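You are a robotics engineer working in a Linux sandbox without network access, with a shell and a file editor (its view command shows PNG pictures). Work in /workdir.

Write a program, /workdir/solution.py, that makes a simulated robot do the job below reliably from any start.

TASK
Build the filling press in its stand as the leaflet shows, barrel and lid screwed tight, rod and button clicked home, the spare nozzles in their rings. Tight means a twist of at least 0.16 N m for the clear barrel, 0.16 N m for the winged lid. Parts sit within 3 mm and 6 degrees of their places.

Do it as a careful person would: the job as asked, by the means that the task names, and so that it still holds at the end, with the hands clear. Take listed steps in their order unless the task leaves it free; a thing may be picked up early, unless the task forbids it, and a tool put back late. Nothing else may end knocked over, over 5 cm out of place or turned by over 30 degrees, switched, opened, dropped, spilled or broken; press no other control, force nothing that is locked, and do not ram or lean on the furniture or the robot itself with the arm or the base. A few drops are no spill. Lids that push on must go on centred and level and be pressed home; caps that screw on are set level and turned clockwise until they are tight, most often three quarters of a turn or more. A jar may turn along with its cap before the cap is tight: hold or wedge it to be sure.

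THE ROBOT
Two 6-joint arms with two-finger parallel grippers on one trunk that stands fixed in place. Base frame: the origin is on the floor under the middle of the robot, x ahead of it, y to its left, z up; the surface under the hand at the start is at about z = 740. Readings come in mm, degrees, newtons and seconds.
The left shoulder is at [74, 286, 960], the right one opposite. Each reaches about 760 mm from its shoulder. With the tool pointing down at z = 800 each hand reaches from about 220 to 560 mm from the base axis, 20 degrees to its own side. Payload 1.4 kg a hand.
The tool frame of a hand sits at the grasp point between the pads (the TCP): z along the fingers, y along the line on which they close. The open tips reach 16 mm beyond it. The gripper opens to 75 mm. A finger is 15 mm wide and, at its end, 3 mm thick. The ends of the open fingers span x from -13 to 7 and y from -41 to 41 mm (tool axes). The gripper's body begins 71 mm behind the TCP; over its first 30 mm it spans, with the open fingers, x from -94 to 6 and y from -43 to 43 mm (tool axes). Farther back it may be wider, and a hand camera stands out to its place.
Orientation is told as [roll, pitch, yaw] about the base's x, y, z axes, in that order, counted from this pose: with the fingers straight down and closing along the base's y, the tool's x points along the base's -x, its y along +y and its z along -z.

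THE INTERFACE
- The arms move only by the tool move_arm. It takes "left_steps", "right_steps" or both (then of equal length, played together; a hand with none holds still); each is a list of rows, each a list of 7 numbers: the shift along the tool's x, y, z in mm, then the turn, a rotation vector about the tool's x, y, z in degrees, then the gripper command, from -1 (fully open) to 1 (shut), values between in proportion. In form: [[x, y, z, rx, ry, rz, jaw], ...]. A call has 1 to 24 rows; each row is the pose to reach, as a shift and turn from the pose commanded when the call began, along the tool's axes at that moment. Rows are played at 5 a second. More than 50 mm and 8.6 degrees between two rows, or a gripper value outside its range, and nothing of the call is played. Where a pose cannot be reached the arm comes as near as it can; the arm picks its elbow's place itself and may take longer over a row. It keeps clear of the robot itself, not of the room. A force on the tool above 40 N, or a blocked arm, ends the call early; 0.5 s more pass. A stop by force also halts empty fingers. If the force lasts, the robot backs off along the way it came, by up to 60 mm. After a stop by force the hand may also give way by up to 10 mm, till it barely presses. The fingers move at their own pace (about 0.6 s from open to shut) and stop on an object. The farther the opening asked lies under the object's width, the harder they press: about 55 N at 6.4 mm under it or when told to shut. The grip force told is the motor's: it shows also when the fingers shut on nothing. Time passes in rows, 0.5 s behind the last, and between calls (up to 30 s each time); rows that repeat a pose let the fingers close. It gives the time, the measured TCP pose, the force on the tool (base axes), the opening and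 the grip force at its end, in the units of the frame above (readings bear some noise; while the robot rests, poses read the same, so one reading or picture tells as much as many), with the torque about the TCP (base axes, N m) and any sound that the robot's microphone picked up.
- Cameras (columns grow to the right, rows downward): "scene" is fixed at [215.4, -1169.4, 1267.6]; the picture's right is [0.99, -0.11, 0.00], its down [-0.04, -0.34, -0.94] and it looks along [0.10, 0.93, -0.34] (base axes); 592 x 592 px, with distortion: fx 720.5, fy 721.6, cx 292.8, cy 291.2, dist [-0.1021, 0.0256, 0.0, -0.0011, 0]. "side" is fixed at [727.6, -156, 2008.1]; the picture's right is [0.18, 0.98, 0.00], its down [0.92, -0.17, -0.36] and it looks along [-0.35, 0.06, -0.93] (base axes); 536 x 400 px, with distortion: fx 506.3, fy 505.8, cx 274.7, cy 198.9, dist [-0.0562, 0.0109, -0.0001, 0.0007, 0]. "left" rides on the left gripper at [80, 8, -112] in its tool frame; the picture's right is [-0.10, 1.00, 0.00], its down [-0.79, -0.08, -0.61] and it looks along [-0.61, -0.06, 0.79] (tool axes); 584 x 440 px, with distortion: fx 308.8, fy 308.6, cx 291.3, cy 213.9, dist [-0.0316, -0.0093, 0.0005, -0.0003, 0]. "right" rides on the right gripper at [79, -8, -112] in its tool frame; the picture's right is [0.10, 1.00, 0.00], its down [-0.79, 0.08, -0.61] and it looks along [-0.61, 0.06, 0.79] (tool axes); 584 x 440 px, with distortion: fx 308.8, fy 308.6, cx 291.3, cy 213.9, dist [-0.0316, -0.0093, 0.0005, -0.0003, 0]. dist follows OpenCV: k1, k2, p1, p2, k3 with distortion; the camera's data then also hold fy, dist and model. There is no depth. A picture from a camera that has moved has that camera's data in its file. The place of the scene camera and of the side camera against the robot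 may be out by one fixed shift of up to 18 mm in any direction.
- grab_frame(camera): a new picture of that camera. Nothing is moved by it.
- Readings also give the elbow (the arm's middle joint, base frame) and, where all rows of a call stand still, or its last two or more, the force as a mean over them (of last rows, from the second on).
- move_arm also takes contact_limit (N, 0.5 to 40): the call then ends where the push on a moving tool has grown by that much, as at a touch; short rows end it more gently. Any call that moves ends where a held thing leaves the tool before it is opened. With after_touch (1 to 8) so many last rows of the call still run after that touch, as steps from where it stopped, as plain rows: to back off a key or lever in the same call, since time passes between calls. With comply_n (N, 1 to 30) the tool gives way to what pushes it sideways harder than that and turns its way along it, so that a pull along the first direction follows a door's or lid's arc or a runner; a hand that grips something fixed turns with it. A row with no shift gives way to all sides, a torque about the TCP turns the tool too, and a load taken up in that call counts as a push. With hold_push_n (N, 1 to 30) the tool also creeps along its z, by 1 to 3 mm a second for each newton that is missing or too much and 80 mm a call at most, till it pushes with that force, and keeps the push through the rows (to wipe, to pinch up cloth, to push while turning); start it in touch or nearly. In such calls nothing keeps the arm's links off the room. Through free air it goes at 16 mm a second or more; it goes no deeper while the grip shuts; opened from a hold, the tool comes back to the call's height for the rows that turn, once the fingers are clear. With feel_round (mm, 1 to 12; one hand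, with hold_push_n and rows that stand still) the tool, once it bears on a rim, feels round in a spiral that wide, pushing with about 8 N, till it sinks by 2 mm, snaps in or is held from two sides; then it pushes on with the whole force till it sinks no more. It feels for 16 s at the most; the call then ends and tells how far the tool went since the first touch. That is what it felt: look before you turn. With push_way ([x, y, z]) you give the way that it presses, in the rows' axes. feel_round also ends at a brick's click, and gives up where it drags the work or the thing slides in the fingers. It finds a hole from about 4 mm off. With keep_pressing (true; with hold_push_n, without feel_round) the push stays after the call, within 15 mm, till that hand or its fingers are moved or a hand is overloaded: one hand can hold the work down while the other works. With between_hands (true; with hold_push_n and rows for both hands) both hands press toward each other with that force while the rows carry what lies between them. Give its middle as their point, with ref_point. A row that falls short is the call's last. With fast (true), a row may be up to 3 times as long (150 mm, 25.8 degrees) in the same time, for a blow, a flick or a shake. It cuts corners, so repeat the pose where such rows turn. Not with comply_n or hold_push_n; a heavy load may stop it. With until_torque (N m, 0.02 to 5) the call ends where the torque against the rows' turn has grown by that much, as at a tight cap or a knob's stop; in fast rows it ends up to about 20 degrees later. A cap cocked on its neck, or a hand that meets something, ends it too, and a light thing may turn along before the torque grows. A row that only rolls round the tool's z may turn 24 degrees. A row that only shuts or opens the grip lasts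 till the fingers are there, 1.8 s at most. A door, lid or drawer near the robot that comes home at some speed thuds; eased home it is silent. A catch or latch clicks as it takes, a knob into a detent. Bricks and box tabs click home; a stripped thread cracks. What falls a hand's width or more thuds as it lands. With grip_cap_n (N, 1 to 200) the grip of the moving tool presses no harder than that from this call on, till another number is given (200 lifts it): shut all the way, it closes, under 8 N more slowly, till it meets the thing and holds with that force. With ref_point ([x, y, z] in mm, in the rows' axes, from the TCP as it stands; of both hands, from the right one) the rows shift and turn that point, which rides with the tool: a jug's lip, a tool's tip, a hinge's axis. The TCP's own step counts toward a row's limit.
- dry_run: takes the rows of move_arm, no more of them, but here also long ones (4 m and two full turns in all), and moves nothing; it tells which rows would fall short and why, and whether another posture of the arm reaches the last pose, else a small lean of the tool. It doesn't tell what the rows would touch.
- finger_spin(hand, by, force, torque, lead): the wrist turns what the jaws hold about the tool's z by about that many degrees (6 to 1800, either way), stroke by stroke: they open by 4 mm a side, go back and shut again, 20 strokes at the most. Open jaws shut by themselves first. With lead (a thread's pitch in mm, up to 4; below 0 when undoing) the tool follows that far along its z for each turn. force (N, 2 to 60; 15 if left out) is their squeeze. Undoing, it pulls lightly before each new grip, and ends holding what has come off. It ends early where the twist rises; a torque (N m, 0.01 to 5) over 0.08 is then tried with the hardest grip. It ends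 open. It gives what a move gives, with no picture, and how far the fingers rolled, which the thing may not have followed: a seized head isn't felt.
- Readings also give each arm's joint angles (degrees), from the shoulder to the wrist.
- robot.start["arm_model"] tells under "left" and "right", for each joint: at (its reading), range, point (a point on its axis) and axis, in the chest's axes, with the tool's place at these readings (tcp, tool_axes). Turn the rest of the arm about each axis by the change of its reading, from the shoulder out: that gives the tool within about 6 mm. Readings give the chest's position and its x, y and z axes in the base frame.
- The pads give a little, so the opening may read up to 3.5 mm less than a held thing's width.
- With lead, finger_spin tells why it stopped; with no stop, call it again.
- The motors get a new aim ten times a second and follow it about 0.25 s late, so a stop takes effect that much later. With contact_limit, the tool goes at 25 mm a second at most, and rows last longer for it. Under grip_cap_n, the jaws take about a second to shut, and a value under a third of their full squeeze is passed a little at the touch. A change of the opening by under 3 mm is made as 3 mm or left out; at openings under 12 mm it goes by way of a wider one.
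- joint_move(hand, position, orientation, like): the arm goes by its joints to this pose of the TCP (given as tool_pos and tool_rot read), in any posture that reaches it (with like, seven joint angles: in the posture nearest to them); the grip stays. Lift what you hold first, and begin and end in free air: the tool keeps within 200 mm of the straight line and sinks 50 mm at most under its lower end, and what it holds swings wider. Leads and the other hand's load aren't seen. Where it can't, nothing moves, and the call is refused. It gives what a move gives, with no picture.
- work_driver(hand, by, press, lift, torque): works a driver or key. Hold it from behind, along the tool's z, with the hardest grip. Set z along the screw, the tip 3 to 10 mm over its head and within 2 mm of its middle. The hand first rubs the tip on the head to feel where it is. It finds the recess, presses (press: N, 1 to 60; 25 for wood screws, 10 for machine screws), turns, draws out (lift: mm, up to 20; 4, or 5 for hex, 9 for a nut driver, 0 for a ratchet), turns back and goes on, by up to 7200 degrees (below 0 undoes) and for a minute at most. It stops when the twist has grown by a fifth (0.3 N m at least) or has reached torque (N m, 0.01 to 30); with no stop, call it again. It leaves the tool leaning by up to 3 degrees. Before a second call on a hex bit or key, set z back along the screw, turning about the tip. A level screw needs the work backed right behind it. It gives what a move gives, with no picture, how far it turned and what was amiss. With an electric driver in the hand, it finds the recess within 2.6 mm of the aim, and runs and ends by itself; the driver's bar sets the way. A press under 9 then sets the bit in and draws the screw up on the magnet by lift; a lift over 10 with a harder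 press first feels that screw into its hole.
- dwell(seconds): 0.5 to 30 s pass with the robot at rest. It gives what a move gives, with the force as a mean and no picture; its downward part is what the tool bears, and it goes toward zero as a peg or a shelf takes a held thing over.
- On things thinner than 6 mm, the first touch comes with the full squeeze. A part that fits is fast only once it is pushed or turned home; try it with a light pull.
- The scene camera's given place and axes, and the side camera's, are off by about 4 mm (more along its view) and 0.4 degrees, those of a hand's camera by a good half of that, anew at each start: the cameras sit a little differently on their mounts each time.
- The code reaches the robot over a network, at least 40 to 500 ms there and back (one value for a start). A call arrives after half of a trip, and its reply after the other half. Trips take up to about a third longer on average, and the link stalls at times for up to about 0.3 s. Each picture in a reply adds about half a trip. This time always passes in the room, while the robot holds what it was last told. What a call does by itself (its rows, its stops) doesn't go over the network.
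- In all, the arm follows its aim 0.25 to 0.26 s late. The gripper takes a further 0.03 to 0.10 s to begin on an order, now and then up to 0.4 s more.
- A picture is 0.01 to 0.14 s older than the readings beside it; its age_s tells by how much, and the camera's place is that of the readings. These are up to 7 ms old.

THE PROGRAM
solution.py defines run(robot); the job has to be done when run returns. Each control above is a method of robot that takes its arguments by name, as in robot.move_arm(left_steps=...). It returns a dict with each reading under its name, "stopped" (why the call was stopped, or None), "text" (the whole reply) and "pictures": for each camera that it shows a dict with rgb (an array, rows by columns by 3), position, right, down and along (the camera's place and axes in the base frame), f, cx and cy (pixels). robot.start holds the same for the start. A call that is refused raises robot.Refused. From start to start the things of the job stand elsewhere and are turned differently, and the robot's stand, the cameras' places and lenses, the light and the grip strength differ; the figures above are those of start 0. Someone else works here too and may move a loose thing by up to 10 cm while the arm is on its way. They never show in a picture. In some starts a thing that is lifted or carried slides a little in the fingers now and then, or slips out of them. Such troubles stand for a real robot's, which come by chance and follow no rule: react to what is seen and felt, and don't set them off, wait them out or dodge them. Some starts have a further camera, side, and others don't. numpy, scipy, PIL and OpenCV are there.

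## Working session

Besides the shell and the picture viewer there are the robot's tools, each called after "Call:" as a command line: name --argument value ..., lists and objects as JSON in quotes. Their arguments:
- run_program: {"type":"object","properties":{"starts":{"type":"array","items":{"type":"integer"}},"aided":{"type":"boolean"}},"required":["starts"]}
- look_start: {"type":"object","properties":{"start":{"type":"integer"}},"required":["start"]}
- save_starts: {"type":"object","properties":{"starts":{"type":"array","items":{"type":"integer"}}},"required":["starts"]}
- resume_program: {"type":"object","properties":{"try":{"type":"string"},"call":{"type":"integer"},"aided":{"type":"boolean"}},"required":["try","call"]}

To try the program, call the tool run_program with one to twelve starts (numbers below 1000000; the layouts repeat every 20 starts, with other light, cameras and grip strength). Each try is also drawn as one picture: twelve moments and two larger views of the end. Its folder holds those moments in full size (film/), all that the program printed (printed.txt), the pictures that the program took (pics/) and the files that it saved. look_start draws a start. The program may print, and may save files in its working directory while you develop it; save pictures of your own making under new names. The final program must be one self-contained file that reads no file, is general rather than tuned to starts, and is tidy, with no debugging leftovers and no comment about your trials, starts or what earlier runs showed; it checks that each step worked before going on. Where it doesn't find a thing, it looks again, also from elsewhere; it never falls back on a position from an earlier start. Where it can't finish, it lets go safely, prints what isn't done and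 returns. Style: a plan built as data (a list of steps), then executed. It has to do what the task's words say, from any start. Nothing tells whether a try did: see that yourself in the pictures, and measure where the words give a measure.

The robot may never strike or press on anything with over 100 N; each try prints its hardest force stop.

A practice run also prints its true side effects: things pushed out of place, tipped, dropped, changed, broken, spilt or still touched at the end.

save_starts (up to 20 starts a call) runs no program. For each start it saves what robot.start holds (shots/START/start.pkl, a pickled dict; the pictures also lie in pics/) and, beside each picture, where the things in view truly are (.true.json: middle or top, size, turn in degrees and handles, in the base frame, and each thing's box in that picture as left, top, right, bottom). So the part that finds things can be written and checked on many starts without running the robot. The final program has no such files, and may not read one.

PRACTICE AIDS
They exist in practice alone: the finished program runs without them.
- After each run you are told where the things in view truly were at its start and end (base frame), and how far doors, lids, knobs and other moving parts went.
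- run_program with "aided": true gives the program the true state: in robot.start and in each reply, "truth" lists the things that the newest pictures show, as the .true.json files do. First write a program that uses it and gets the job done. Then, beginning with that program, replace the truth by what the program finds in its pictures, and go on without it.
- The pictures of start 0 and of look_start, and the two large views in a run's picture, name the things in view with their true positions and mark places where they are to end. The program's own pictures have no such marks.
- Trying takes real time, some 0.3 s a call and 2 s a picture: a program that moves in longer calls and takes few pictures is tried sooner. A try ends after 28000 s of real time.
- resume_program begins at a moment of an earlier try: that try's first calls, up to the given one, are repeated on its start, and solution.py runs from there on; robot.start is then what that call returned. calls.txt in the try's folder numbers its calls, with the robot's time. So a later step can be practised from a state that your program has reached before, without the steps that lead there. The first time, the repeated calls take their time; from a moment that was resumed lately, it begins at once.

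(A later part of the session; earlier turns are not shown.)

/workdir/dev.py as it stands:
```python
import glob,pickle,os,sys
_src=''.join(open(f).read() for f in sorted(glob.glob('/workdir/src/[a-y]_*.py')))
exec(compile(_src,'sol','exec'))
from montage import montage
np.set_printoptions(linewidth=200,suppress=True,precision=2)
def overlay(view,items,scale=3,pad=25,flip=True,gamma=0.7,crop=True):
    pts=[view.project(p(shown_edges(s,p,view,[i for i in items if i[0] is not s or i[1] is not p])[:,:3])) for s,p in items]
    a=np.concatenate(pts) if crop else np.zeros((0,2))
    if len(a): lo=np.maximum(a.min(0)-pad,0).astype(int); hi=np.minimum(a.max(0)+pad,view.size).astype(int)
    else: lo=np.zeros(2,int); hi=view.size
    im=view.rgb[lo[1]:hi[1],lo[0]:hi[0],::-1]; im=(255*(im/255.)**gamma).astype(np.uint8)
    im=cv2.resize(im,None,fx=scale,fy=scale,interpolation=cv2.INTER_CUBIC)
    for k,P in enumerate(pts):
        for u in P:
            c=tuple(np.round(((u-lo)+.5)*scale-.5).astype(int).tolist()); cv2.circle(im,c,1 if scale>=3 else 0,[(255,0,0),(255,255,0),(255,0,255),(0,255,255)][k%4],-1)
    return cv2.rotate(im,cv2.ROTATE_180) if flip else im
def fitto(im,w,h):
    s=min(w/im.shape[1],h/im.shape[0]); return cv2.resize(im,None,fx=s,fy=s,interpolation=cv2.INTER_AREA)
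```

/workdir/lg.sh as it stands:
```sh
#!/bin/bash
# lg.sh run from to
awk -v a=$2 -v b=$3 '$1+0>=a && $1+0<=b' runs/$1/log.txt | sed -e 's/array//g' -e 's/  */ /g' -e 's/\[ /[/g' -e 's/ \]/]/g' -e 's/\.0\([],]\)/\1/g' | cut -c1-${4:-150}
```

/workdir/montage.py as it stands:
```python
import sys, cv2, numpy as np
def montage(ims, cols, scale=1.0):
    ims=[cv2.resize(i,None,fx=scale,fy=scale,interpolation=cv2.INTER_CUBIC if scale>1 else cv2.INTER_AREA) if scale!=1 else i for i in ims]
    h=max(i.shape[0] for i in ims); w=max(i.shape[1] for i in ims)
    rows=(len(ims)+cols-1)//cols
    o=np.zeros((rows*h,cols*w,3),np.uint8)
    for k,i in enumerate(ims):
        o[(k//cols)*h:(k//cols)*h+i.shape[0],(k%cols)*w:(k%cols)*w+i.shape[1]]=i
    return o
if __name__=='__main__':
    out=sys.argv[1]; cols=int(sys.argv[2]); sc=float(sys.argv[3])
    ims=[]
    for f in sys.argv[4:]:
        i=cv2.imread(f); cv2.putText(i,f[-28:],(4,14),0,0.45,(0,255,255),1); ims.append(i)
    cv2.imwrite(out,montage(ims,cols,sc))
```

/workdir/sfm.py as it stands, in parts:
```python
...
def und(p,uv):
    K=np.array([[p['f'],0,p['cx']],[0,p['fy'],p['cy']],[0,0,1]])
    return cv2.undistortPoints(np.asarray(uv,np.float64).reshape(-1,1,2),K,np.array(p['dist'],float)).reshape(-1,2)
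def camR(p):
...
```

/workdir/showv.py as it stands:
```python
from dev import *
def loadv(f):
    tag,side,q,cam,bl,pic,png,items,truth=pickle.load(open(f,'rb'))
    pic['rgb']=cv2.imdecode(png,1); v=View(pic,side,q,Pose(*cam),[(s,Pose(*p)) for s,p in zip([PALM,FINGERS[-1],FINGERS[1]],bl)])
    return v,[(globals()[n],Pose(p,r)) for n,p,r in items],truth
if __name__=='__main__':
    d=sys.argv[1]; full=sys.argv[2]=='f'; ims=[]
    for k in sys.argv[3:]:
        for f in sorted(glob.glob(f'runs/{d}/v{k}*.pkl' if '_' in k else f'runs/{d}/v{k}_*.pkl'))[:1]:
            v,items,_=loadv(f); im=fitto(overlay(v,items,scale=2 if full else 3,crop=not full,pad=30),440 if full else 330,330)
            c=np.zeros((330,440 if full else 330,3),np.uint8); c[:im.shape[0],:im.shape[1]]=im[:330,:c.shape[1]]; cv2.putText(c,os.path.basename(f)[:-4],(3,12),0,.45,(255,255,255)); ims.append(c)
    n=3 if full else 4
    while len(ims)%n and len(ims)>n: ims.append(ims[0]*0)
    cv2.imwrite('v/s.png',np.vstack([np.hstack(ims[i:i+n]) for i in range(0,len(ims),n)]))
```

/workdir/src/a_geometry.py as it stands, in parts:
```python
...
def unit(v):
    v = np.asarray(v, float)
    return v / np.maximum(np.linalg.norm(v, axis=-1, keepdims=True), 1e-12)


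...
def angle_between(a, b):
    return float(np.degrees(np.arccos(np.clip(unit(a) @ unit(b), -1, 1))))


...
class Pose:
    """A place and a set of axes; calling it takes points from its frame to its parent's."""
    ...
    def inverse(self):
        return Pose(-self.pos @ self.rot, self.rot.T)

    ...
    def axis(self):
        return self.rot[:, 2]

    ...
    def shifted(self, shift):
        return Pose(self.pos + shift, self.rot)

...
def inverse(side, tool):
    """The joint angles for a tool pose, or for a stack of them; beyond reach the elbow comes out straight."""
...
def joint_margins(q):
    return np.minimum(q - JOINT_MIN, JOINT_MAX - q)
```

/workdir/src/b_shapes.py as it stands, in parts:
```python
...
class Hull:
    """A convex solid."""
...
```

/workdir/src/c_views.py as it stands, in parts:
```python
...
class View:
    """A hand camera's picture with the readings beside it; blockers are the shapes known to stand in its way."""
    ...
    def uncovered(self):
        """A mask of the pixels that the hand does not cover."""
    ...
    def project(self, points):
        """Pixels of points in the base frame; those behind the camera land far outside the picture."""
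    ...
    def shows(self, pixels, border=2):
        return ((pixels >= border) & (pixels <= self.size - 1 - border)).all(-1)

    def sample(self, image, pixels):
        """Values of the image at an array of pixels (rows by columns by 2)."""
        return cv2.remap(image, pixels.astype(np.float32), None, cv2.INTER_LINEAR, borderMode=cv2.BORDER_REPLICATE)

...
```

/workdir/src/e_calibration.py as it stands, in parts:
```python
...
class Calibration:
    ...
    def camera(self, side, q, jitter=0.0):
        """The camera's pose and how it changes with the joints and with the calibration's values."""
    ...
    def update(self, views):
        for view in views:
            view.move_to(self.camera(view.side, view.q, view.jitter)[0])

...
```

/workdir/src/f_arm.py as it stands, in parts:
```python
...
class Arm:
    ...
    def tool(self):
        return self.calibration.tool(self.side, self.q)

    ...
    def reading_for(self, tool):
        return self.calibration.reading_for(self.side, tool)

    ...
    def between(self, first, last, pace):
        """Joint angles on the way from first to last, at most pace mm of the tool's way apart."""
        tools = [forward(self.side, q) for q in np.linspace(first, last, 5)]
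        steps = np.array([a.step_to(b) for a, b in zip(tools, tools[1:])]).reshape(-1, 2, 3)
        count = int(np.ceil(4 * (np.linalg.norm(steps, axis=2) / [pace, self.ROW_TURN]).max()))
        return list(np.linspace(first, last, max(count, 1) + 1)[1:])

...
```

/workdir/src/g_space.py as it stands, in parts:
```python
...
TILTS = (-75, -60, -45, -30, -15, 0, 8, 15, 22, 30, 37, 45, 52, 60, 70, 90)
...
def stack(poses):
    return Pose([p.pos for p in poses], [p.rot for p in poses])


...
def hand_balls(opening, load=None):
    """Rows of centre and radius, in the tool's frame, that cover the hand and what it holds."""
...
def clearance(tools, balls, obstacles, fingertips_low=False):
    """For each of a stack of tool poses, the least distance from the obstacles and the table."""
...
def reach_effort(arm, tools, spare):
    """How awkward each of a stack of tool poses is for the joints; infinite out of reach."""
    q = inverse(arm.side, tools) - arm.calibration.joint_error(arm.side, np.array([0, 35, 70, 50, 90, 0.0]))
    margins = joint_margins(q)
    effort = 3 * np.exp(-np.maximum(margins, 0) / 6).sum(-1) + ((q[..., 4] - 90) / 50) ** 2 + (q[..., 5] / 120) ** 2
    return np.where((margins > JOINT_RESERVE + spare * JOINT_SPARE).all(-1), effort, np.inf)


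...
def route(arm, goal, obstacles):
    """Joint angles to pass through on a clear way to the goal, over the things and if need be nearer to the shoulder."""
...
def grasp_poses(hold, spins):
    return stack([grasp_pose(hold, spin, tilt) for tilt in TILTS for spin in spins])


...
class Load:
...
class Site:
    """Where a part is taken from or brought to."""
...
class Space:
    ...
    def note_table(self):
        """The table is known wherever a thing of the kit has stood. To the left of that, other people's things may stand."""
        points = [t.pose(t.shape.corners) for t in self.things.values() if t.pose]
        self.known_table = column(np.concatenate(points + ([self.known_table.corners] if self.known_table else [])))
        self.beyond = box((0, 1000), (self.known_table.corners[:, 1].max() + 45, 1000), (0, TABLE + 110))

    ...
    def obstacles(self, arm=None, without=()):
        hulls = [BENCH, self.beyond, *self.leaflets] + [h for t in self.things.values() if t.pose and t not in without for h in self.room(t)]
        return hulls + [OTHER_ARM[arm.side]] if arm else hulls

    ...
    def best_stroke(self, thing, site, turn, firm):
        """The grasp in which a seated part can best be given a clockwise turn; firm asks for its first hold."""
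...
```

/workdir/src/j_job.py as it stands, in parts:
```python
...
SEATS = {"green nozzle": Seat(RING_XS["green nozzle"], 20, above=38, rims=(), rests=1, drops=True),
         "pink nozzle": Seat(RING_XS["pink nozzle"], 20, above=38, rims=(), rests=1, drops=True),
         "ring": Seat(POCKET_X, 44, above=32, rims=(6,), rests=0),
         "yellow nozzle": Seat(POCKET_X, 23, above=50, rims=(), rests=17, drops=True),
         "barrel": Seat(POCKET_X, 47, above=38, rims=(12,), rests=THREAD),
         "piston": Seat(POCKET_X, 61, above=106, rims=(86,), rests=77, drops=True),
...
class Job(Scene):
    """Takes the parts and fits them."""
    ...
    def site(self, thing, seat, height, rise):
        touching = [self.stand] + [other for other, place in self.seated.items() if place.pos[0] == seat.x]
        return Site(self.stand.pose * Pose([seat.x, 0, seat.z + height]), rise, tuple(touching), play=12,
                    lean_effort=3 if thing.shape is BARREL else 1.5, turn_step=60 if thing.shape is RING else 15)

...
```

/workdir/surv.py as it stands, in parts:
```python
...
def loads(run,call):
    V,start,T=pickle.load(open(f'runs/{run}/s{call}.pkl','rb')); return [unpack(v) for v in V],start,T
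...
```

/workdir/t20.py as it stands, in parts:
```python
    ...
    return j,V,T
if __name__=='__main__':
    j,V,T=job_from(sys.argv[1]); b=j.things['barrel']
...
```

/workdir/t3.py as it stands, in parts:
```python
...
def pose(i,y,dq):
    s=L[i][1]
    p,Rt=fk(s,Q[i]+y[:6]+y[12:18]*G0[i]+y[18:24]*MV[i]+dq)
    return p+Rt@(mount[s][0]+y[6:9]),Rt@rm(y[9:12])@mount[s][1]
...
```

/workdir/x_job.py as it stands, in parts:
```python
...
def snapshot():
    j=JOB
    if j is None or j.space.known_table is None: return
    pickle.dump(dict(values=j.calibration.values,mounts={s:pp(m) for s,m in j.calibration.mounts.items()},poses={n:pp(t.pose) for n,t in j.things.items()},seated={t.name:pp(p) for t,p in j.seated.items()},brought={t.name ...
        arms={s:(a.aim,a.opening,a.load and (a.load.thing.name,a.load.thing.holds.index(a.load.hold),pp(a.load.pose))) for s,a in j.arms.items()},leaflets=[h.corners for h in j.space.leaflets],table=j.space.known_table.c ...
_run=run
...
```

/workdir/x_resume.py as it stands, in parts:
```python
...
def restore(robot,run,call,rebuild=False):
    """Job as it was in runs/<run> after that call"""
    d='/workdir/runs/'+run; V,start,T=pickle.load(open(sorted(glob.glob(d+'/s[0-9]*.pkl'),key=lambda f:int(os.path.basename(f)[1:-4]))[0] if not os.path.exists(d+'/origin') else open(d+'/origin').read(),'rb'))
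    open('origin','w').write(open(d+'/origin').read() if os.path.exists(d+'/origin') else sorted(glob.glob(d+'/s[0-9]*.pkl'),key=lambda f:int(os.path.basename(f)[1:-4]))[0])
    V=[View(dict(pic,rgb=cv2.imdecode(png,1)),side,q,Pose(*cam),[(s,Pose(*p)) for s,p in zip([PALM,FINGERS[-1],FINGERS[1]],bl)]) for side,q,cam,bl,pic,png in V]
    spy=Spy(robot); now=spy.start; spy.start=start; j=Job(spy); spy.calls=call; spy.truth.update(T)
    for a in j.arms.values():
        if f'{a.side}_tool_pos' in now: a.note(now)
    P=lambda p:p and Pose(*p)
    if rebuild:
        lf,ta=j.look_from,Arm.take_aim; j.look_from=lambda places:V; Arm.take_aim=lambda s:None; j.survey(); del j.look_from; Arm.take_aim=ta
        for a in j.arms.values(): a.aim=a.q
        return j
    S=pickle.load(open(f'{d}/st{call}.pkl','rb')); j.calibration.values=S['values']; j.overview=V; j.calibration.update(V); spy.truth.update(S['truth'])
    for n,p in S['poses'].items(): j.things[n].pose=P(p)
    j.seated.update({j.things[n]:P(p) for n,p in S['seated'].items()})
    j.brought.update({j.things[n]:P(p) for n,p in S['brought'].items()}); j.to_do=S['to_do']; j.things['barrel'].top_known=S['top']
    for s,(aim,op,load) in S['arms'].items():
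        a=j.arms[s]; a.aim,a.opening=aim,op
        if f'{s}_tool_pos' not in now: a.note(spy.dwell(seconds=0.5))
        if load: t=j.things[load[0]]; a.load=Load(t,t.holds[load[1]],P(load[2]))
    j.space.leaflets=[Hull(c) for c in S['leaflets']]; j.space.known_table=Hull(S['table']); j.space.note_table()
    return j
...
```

```bash
cd /workdir && ./lg.sh 034_start7 452 495 160; python3 showv.py 034_start7 f 471_ 472_ 473_ 470_ ; ls runs/034_start7/v4[67]*
```

```text
453 measure stand 0.76 780 [0.97 -0.85 0.76 -0.41 0.08 -0.95]
457 grip [0.51 0.21 1.2 0.22 0.12 0.12] 39.8
458 free -105.00000000000057 -0.08
461 measure stand 0.79 629 [0.9 -1.48 0.8 0.03 0.03 -0.46]
461 check ring 0.95 234 [-0.34 -0.24 0.31 0.42 0.72 0.49]
464 in hand 0.78 343 [-0.02 -0.36 -0.66 0.06 -0.04 -0.13]
466 put down [-0.66 0.01 -2.04 -0.08 0.21 0.19]
468 truth ([522, -195, 821], [771, 872], -142, 180)
468 ===== screw_tight barrel
468 take barrel right tilt -70 30 True [524.2 -200.03 840.] ('relay', ([442.92, 28.32, 760.55]), np.False_)
471 measure barrel 0.4 220 [1.7 0. 1.07 0.02 -0.01 6.]
491 locate barrel 6
491 find barrel [0.9 0.55 0.5] (([524.87, -200.11, 790.]), 0) ([523, -195, 790], [740, 840], -142, 180)
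491 take barrel right tilt 22 70 False [524.87 -200.11 740.] to goal
494 measure barrel 0.86 364 [-1.71 -0.07 -0.68 0.13 -0.24 6.]
runs/034_start7/v461_check_ring.pkl
runs/034_start7/v461_measure_stand.pkl
runs/034_start7/v464_hand_.pkl
runs/034_start7/v471_measure_barrel.pkl
```

```bash
cd /workdir && python3 showv.py 034_start7 f 471_measure && cp v/s.png v/s1.png && python3 showv.py 034_start11 f 433_measure 443_measure 415_measure && python3 -c "
import cv2,numpy as np
a=cv2.imread('v/s1.png');b=cv2.imread('v/s.png');cv2.imwrite('v/s.png',np.vstack([np.hstack([a,b[:,:440]]),b[:,440:]]))"
```

```text
(no output)
```

View /workdir/v/s.png

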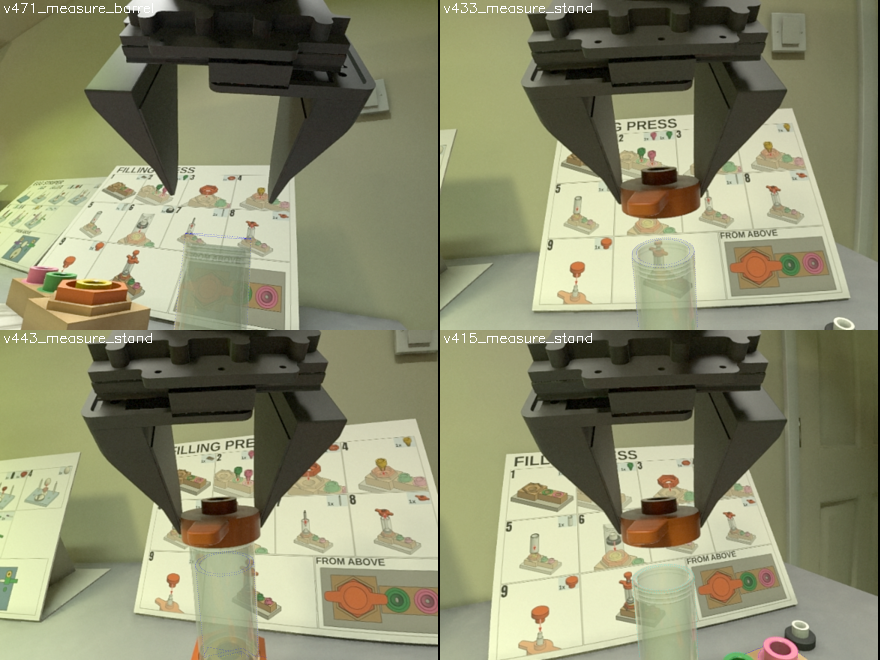

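```bash
cd /workdir && cat > t21.py <<'EOF'
from surv import *
import dev
def state(run,call=None):
    d='runs/'+run
    if call is None: call=max(int(os.path.basename(f)[2:-4]) for f in glob.glob(d+'/st*.pkl'))
    V,start,T=pickle.load(open(sorted(glob.glob(d+'/s[0-9]*.pkl'),key=lambda f:int(os.path.basename(f)[1:-4]))[0],'rb'))
    class R: pass
    r=R(); r.start=start; dev.log=lambda *a,**k:None
    j=Job(r); S=pickle.load(open(f'{d}/st{call}.pkl','rb')); P=lambda p:p and Pose(*p)
    j.calibration.values=S['values']
    for n,p in S['poses'].items(): j.things[n].pose=P(p)
    j.seated.update({j.things[n]:P(p) for n,p in S['seated'].items()})
    j.things['barrel'].top_known=S['top']
    for s,(aim,op,load) in S['arms'].items():
        a=j.arms[s]; a.aim=a.q=aim; a.opening=a.width=op
        if load: t=j.things[load[0]]; a.load=Load(t,t.holds[load[1]],P(load[2])); a.width=a.load.hold.width
    j.space.leaflets=[Hull(c) for c in S['leaflets']]; j.space.known_table=Hull(S['table']); j.space.note_table()
    return j
def why(j,name):
    t=j.things[name]; site=Site(t.pose); print(name,t.pose(t.shape.centre),round(angle_between(t.pose.axis,Z)))
    for arm in j.arms.values():
      for hold in t.holds:
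        spins=hold.spins if abs(site.pose.axis[2])>0.9 else (0,180)
        tools=site.pose*grasp_poses(hold,spins)
        for spare in (True,False):
            r=np.maximum(reach_effort(arm,tools,spare),reach_effort(arm,tools.shifted(Z*50),spare)); ok=np.isfinite(r)
            if ok.any():
                for play in (20,10):
                    gap=clearance(Pose(tools.pos[ok],tools.rot[ok]),hand_balls(hold.width+play),j.space.obstacles(arm,(t,)),True)
                    k=np.nonzero(ok)[0][gap.argmax()]
                    print(' ',arm.side,hold.fingertips,'spare',spare,'play',play,'reach',ok.sum(),'best gap %.1f'%gap.max(),'tilt',TILTS[k//len(spins)],'spin',spins[k%len(spins)])
if __name__=='__main__':
    j=state(sys.argv[1])
    for n in sys.argv[2:]: why(j,n.replace('_',' '))
EOF
python3 t21.py 034_start9 green_nozzle pink_nozzle piston; python3 t21.py 034_start2 yellow_nozzle; python3 t21.py 034_start4 ring; ls shots/9/pics
```

```text
green nozzle [206.88 186.03 759.  ] 0
  left 26.5 spare True play 20 reach 161 best gap -2.9 tilt -30 spin 60
  left 26.5 spare True play 10 reach 161 best gap -2.3 tilt -45 spin 285
  left 26.5 spare False play 20 reach 182 best gap -2.9 tilt -30 spin 60
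  left 26.5 spare False play 10 reach 182 best gap -2.3 tilt -45 spin 285
  left 34.5 spare True play 20 reach 7 best gap -71.5 tilt 90 spin 75
  left 34.5 spare True play 10 reach 7 best gap -71.5 tilt 90 spin 75
  left 34.5 spare False play 20 reach 8 best gap -71.5 tilt 90 spin 75
  left 34.5 spare False play 10 reach 8 best gap -71.5 tilt 90 spin 75
  right 26.5 spare True play 20 reach 129 best gap -5.3 tilt 52 spin 120
  right 26.5 spare True play 10 reach 129 best gap -5.3 tilt 52 spin 120
  right 26.5 spare False play 20 reach 140 best gap -5.3 tilt 52 spin 120
  right 26.5 spare False play 10 reach 140 best gap -5.3 tilt 52 spin 120
pink nozzle [189.7   25.53 759.  ] 0
  left 26.5 spare True play 20 reach 179 best gap 4.0 tilt -45 spin 0
  left 26.5 spare True play 10 reach 179 best gap 4.0 tilt -45 spin 0
  left 26.5 spare False play 20 reach 191 best gap 4.0 tilt -45 spin 0
  left 26.5 spare False play 10 reach 191 best gap 4.0 tilt -45 spin 0
  right 26.5 spare True play 20 reach 181 best gap 4.0 tilt -45 spin 0
  right 26.5 spare True play 10 reach 181 best gap 4.0 tilt -45 spin 0
  right 26.5 spare False play 20 reach 183 best gap 4.0 tilt -45 spin 0
  right 26.5 spare False play 10 reach 183 best gap 4.0 tilt -45 spin 0
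piston [212.69 122.56 751.35] 0
  left 13 spare True play 20 reach 171 best gap 9.8 tilt -45 spin 300
  left 13 spare True play 10 reach 171 best gap 9.8 tilt -45 spin 300
  left 13 spare False play 20 reach 190 best gap 9.8 tilt -45 spin 300
  left 13 spare False play 10 reach 190 best gap 9.8 tilt -45 spin 300
  right 13 spare True play 20 reach 160 best gap 4.7 tilt -45 spin 315
  right 13 spare True play 10 reach 160 best gap 8.2 tilt -45 spin 315
  right 13 spare False play 20 reach 166 best gap 4.7 tilt -45 spin 315
  right 13 spare False play 10 reach 166 best gap 8.2 tilt -45 spin 315
yellow nozzle [216.55  90.72 750.87] 69
  left 26.5 spare True play 20 reach 16 best gap -37.3 tilt -75 spin 180
  left 26.5 spare True play 10 reach 16 best gap -37.3 tilt -75 spin 180
  left 26.5 spare False play 20 reach 17 best gap -37.3 tilt -75 spin 180
  left 26.5 spare False play 10 reach 17 best gap -37.3 tilt -75 spin 180
  left 34.5 spare True play 20 reach 4 best gap -15.6 tilt 70 spin 0
  left 34.5 spare True play 10 reach 4 best gap -15.6 tilt 70 spin 0
  left 34.5 spare False play 20 reach 5 best gap -15.6 tilt 70 spin 0
  left 34.5 spare False play 10 reach 5 best gap -15.6 tilt 70 spin 0
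  right 26.5 spare True play 20 reach 14 best gap -37.3 tilt -75 spin 180
  right 26.5 spare True play 10 reach 14 best gap -37.3 tilt -75 spin 180
  right 26.5 spare False play 20 reach 16 best gap -37.3 tilt -75 spin 180
  right 26.5 spare False play 10 reach 16 best gap -37.3 tilt -75 spin 180
  right 34.5 spare True play 20 reach 1 best gap -26.5 tilt 90 spin 0
  right 34.5 spare True play 10 reach 1 best gap -26.5 tilt 90 spin 0
  right 34.5 spare False play 20 reach 1 best gap -26.5 tilt 90 spin 0
  right 34.5 spare False play 10 reach 1 best gap -26.5 tilt 90 spin 0
ring [751.64 -84.8  747.5 ] 0
  right 7.5 spare True play 20 reach 2 best gap -45.7 tilt 70 spin 30
  right 7.5 spare True play 10 reach 2 best gap -45.7 tilt 70 spin 30
  right 7.5 spare False play 20 reach 2 best gap -45.7 tilt 70 spin 30
  right 7.5 spare False play 10 reach 2 best gap -45.7 tilt 70 spin 30
000_left.json
000_left.png
000_left.true.json
000_right.json
000_right.png
000_right.true.json
000_scene.json
000_scene.png
000_scene.true.json
000_side.json
000_side.png
000_side.true.json
```

```bash
cd /workdir && python3 -c "
import cv2,glob,numpy as np
ims=[]
for k in (9,2,4):
    f=glob.glob(f'shots/{k}/pics/*scene.png')[0]; ims.append(cv2.resize(cv2.imread(f),None,fx=1,fy=1)[:, :])
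h=min(i.shape[0] for i in ims)
cv2.imwrite('v/s.png',np.hstack([cv2.resize(i,(int(i.shape[1]*500/i.shape[0]),500)) for i in ims]))"
```

```text
(no output)
```

View /workdir/v/s.png

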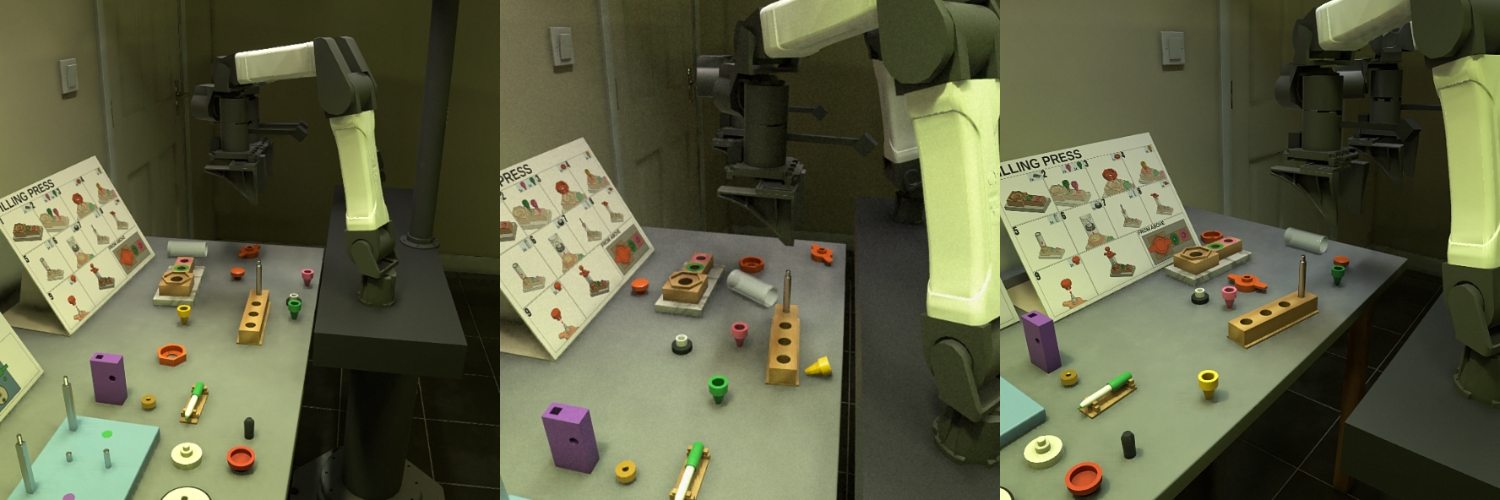

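```bash
cd /workdir && for r in 034_start1 034_start8 034_start10 034_start7; do echo == $r; ./lg.sh $r 76 900 130 | grep -B3 -A1 TROUBLE | head -42; done
```

```text
== 034_start1
319 grip [0.27 0.43 0.16 -0.3 0.04 0.22] 39.7
327 turned 125 left 45 [0.14 0.07 0.15 -0. 0.09 0.06 0.06 0.07]
330 stroke left 22 70
330 TROUBLE the left arm finds no clear way
334 stroke left 22 70
== 034_start8
330 take piston right tilt 8 13 False [354.95 78.65 740.] to goal
333 measure piston 0.87 276 [-1.08 -0.08 1.48 0.04 0.04 -0.]
338 grip [0.44 -0.46 -1.78 -0.1 0.05 0.13] 32.3
338 TROUBLE the fingers missed the piston
362 locate piston 6
362 find piston [0.82 0.78 0.65] (([355.68, 80.84, 751.35]), 0) ([364, 79, 751], [740, 763], 99, 0)
362 take piston right tilt 8 13 False [355.68 80.84 740.] to goal
365 measure piston 0.88 277 [-1.97 0.03 1.66 0.04 0.04 -0.]
369 TROUBLE the fingers did not get round the piston
373 take piston right tilt 8 13 False [353.71 80.87 740.] to goal
376 measure piston 0.84 276 [1.96 -1.39 1.69 0.06 0.03 -0.]
380 grip [-0.82 -1.74 -1.41 -0.29 0.32 0.03] 32.6
380 TROUBLE the fingers missed the piston
404 locate piston 6
== 034_start10
381 measure stand 0.5 1131 [0.7 -1.51 0.21 -0.24 -0.06 0.16]
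400 locate stand 6
400 find stand [0.79 0.3 0.] (([521.16, 37.67, 763.5]), 0) ([531, 39, 765], [740, 790], -86, 0)
400 TROUBLE the stand was not seen where it had been
404 stroke left 30 70
408 measure stand 0.58 1180 [2.08 -0.88 3. -0.04 0.24 -0.35]
412 TROUBLE the fingers did not get round the barrel
416 stroke left 30 70
--
438 undo 155.0 of 305.00000000000057 -0.2649554732911854
441 stroke left 22 70
445 measure stand 0.59 1271 [-1.61 0.86 2.06 -0.04 0.24 0.09]
450 TROUBLE the fingers did not get round the barrel
454 stroke left 22 70
--
865 ===== click_home button
865 take button left tilt 37 12 False [613.43 93.38 740.] to goal
868 measure button 0.96 139 [2.27 0.77 -2.21 0.08 0.09 0.]
872 TROUBLE the fingers did not get round the button
876 take button left tilt 30 12 False [615.7 94.14 740.] to goal
== 034_start7
78 measure green nozzle 0.9 170 [-1.67 0.78 1.06 0.02 -0.01 6.]
82 TROUBLE the fingers did not get round the green nozzle
86 take green nozzle right tilt 22 26.5 False [425.25 134.44 740.] to goal
```

```bash
cd /workdir && ./lg.sh 034_start8 404 450 130 | head -12; ./lg.sh 034_start10 76 470 130 | grep -E "measure stand|check" | awk '{printf "%s:%s/%s ", $1,$4,$5}'; python3 showv.py 034_start10 f 381_measure 408_measure 445_measure && cp v/s.png v/s1.png && python3 showv.py 034_start8 f 333_measure 365_measure 376_measure && python3 -c "
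import cv2,numpy as np
a=cv2.imread('v/s1.png');b=cv2.imread('v/s.png');cv2.imwrite('v/s.png',np.vstack([a,b]))"
```

```text
404 locate piston 6
404 find piston [0.83 0.78 0.64] (([355.66, 80.66, 751.35]), 0) ([364, 79, 751], [740, 763], 100, 0)
404 take piston right tilt 8 13 False [355.66 80.66 740.] to goal
407 measure piston 0.86 275 [-2.02 0.52 1.65 0.04 0.03 -0.]
412 grip [2.41 2.3 5. 0.18 -0.35 -0.12] 16.6
415 in hand 0.85 206 [-1.32 0.61 -1.91 0.07 -0.69 -0.03]
418 in hand 0.79 205 [-0.03 0.02 -0.04 -0.12 -0.16 0.06]
418 measure stand 0.8 1307 [0.31 -0.3 4.61 0.04 -0.02 -0.22]
423 over at [-0.3 -0.5 90.8] lean [-0.1 0.2] yaw -0.1 F [0.1 -0.2 -0.1]
424 touch at [0.3 -1.7 78.5] lean [0.1 0.] yaw -0.1 F [-0.2 -0.3 -1.4]
427 down at [0.2 -1.8 74.9] lean [0.1 -0.] yaw 0.0 F [-0.2 -0.1 -1.1]
431 measure stand 0.84 1183 [0.34 -0.71 5.05 0.04 0.01 -0.16]
90:0.89/276 97:0.87/270 97:nozzle/0.83 112:0.85/401 123:0.84/494 123:nozzle/0.81 139:0.83/358 149:0.86/508 149:0.89/336 163:0.85/906 173:0.85/839 173:nozzle/0.87 211:0.79/1049 227:0.61/1095 240:0.59/757 256:0.6/1005 270:0.56/929 284:0.67/956 314:0.57/950 314:0.79/313 328:0.73/1183 344:0.78/906 344:0.69/292 354:0.6/1258 367:0.57/1263 381:0.49/1129 381:0.5/1131 408:0.58/1180 419:0.58/1131 432:0.58/1131 445:0.59/1271 457:0.59/1279 468:0.58/1273 
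```

View /workdir/v/s.png

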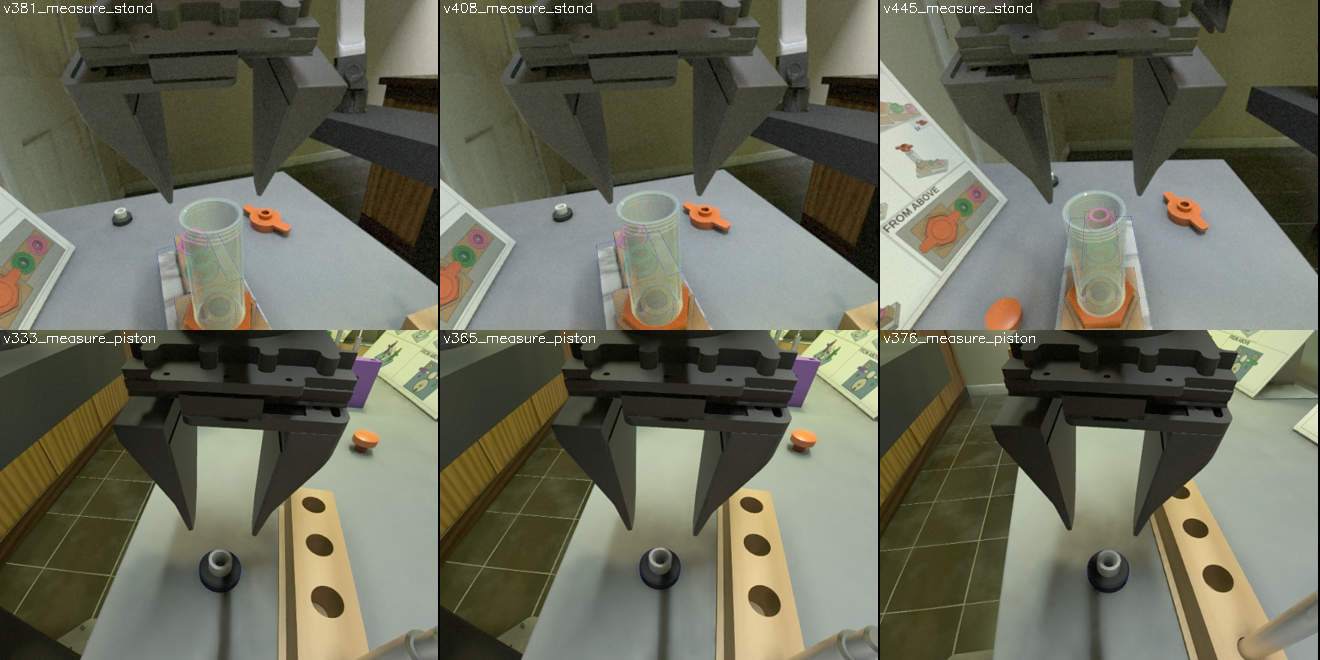

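```bash
cd /workdir && cat > t22.py <<'EOF'
from t21 import *
j=state('034_start1',330); a=j.arms['left']; th=j.things['barrel']
site = replace(j.site(th, SEATS['barrel'], 0, 40), pose=th.pose)
g=j.space.best_stroke(th,site,90,True); tool=(g.site.pose*g.pose).shifted(Z*40)
obs=j.space.obstacles(a); a.width=53; balls=hand_balls(53)
def gaps(qs): return clearance(stack([a.calibration.tool(a.side,q) for q in qs]),balls,obs)
for q in (a.q,a.reading_for(tool)):
    t=a.calibration.tool('left',q); print(q,t.pos,gaps([q]),th.pose.pos)
    for up in (40,80,130):
        v=a.reading_for(t.shifted(Z*up)); print('  ',up,joint_margins(v).min().round(1),gaps([q,*a.between(q,v,15)]))
try: print(route(a,a.reading_for(tool),obs))
except Exception as e: print(e)
EOF
python3 t22.py
```

```text
[ 33.44  63.5   22.75  85.93  70.89 -72.01] [477.77   4.9  905.92] [6.58] [476.94   2.51 784.38]
   40 -8.9 [ 6.58 16.21 27.49 38.51]
   80 -10.7 [ 6.58 17.85 30.84 43.62 56.2  68.54]
   130 -15.0 [  6.58  17.42  29.99  42.42  54.68  66.76  78.65  90.34 101.81]
[ 38.07  53.36  41.4   71.47 109.37  49.06] [474.25   1.65 910.91] [10.15] [476.94   2.51 784.38]
   40 -8.9 [10.15 24.55 37.81 49.65]
   80 -8.9 [10.15 25.06 39.59 53.63 67.05 79.76]
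   130 -10.2 [ 10.15  23.89  37.47  50.84  63.95  76.76  89.2  101.25 112.86]
the left arm finds no clear way
```

```bash
cd /workdir && cat > t23.py <<'EOF'
from surv import *
ims=[]
for k in (9,2,10,13):
    S=pickle.load(open(f'shots/{k}/start.pkl','rb'))
    for cam in ('scene','side'):
        if cam not in S['pictures']: continue
        p=S['pictures'][cam]; v=View(p,'left',None,Pose(p['position'],np.array([p['right'],p['down'],p['along']]).T),[])
        im=(255*(v.rgb[...,::-1]/255.)**.55).astype(np.uint8).copy()
        for x,col in ((170,(0,0,255)),):
          for z in (895,835):
            for u in v.project(np.array([[x,y,z] for y in range(-420,421,20)],float)): cv2.circle(im,tuple(np.round(u).astype(int).tolist()),1,col,-1)
        c=v.project(np.array([170,0,870.])); c=np.clip(c,[190,190],v.size-190)
        ims.append(cv2.resize(cv2.getRectSubPix(im,(380,380),tuple(c.tolist())),(440,440)))
print(len(ims)); ims=(ims+[ims[0]*0]*3)[:6]
cv2.imwrite('v/s.png',np.vstack([np.hstack(ims[:3]),np.hstack(ims[3:])]))
EOF
python3 t23.py
```

```text
8
```

View /workdir/v/s.png

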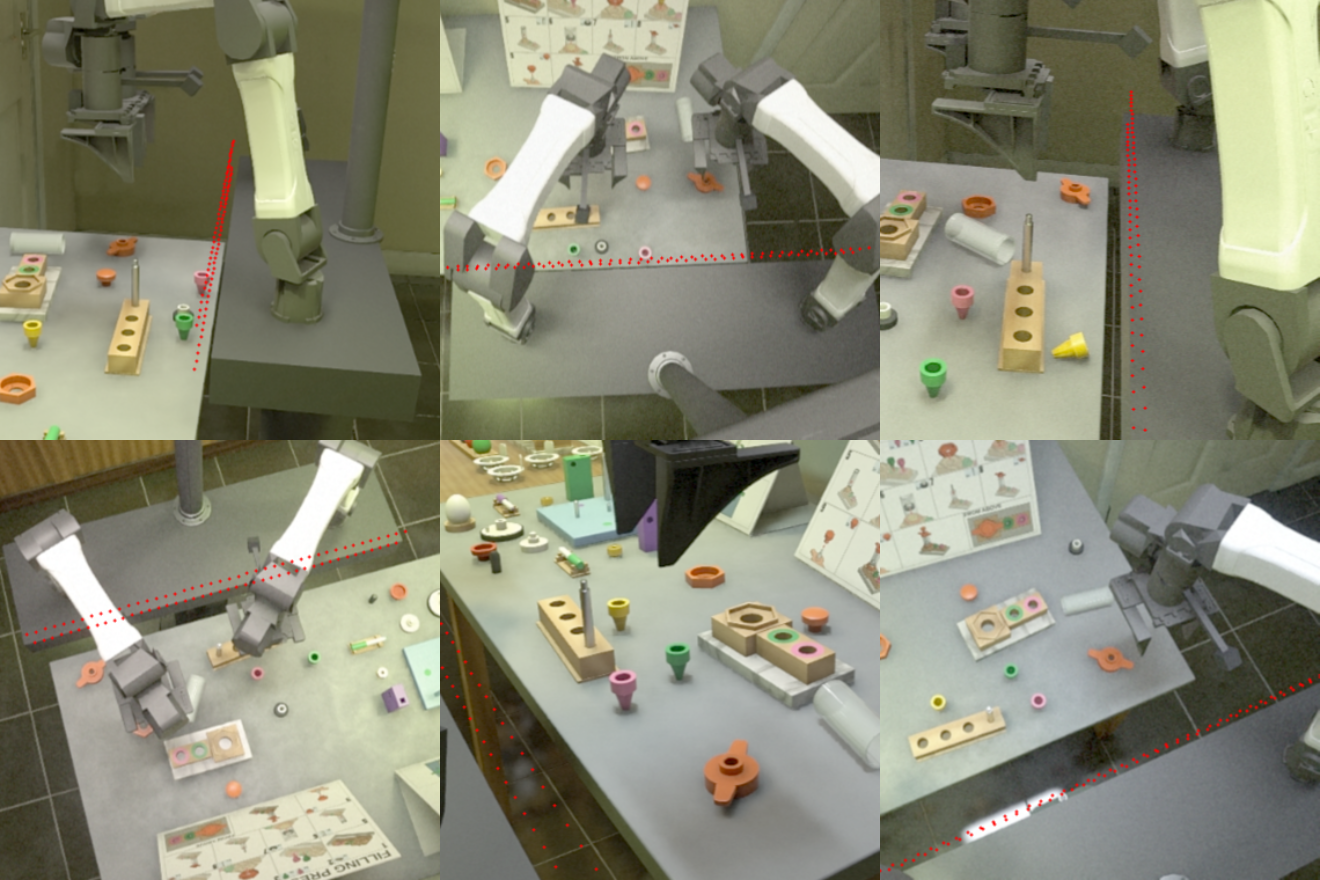

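```bash
cd /workdir && cat > t24.py <<'EOF'
from t21 import *
ims=[]
for run in ('034_start9','034_start2','034_start10','034_start1','034_start8','033_start0'):
    j=state(run); V,_,_=loads(run,int(sorted(glob.glob(f'runs/{run}/s[0-9]*.pkl'),key=lambda f:int(os.path.basename(f)[1:-4]))[0].split('/s')[-1][:-4])); j.calibration.update(V)
    xs=np.arange(110,200,1.); zs=np.arange(700,920,1.); S=np.zeros((len(zs),len(xs))); N=np.zeros_like(S)
    for v in V:
        m=v.uncovered().astype(np.float32)
        for y in range(-360,361,20):
            P=np.stack(np.broadcast_arrays(xs[None],y,zs[:,None]),-1).astype(float); u=v.project(P); d=unit(v.project(P+Y)-u); nx,ny=d[...,1],-d[...,0]
            ok=v.shows(u)*v.sample(m,u)*(v.camera.inverse(P)[...,2]>50); L=v.sample(v.lines,u)
            S+=ok*(L[...,0]*(nx*nx-ny*ny)+L[...,1]*2*nx*ny); N+=ok
    S=cv2.GaussianBlur(S/(N+10),(0,0),1.0); pk=np.argwhere(S==cv2.dilate(S,np.ones((15,15)))); pk=pk[np.argsort(-S[tuple(pk.T)])[:4]]
    print(run,[(xs[b],zs[a],round(S[a,b],2)) for a,b in pk])
    ims.append(cv2.resize(np.clip(S[::-1]*400,0,255).astype(np.uint8),None,fx=2,fy=2))
cv2.imwrite('v/s.png',np.hstack(ims))
EOF
python3 t24.py | sed 's/np.float64//g'
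```

```text
034_start9 [((171.0), (761.0), (0.45)), ((182.0), (788.0), (0.39)), ((152.0), (710.0), (0.39)), ((187.0), (803.0), (0.36))]
034_start2 [((186.0), (758.0), (0.64)), ((176.0), (731.0), (0.63)), ((142.0), (746.0), (0.44)), ((173.0), (806.0), (0.42))]
034_start10 [((162.0), (872.0), (0.41)), ((149.0), (854.0), (0.33)), ((130.0), (825.0), (0.3)), ((120.0), (809.0), (0.3))]
034_start1 [((176.0), (744.0), (0.71)), ((160.0), (856.0), (0.48)), ((157.0), (784.0), (0.45)), ((142.0), (750.0), (0.39))]
034_start8 [((157.0), (863.0), (0.52)), ((158.0), (804.0), (0.38)), ((110.0), (793.0), (0.35)), ((121.0), (733.0), (0.34))]
033_start0 [((180.0), (751.0), (0.74)), ((166.0), (865.0), (0.47)), ((164.0), (800.0), (0.39)), ((181.0), (887.0), (0.34))]
```

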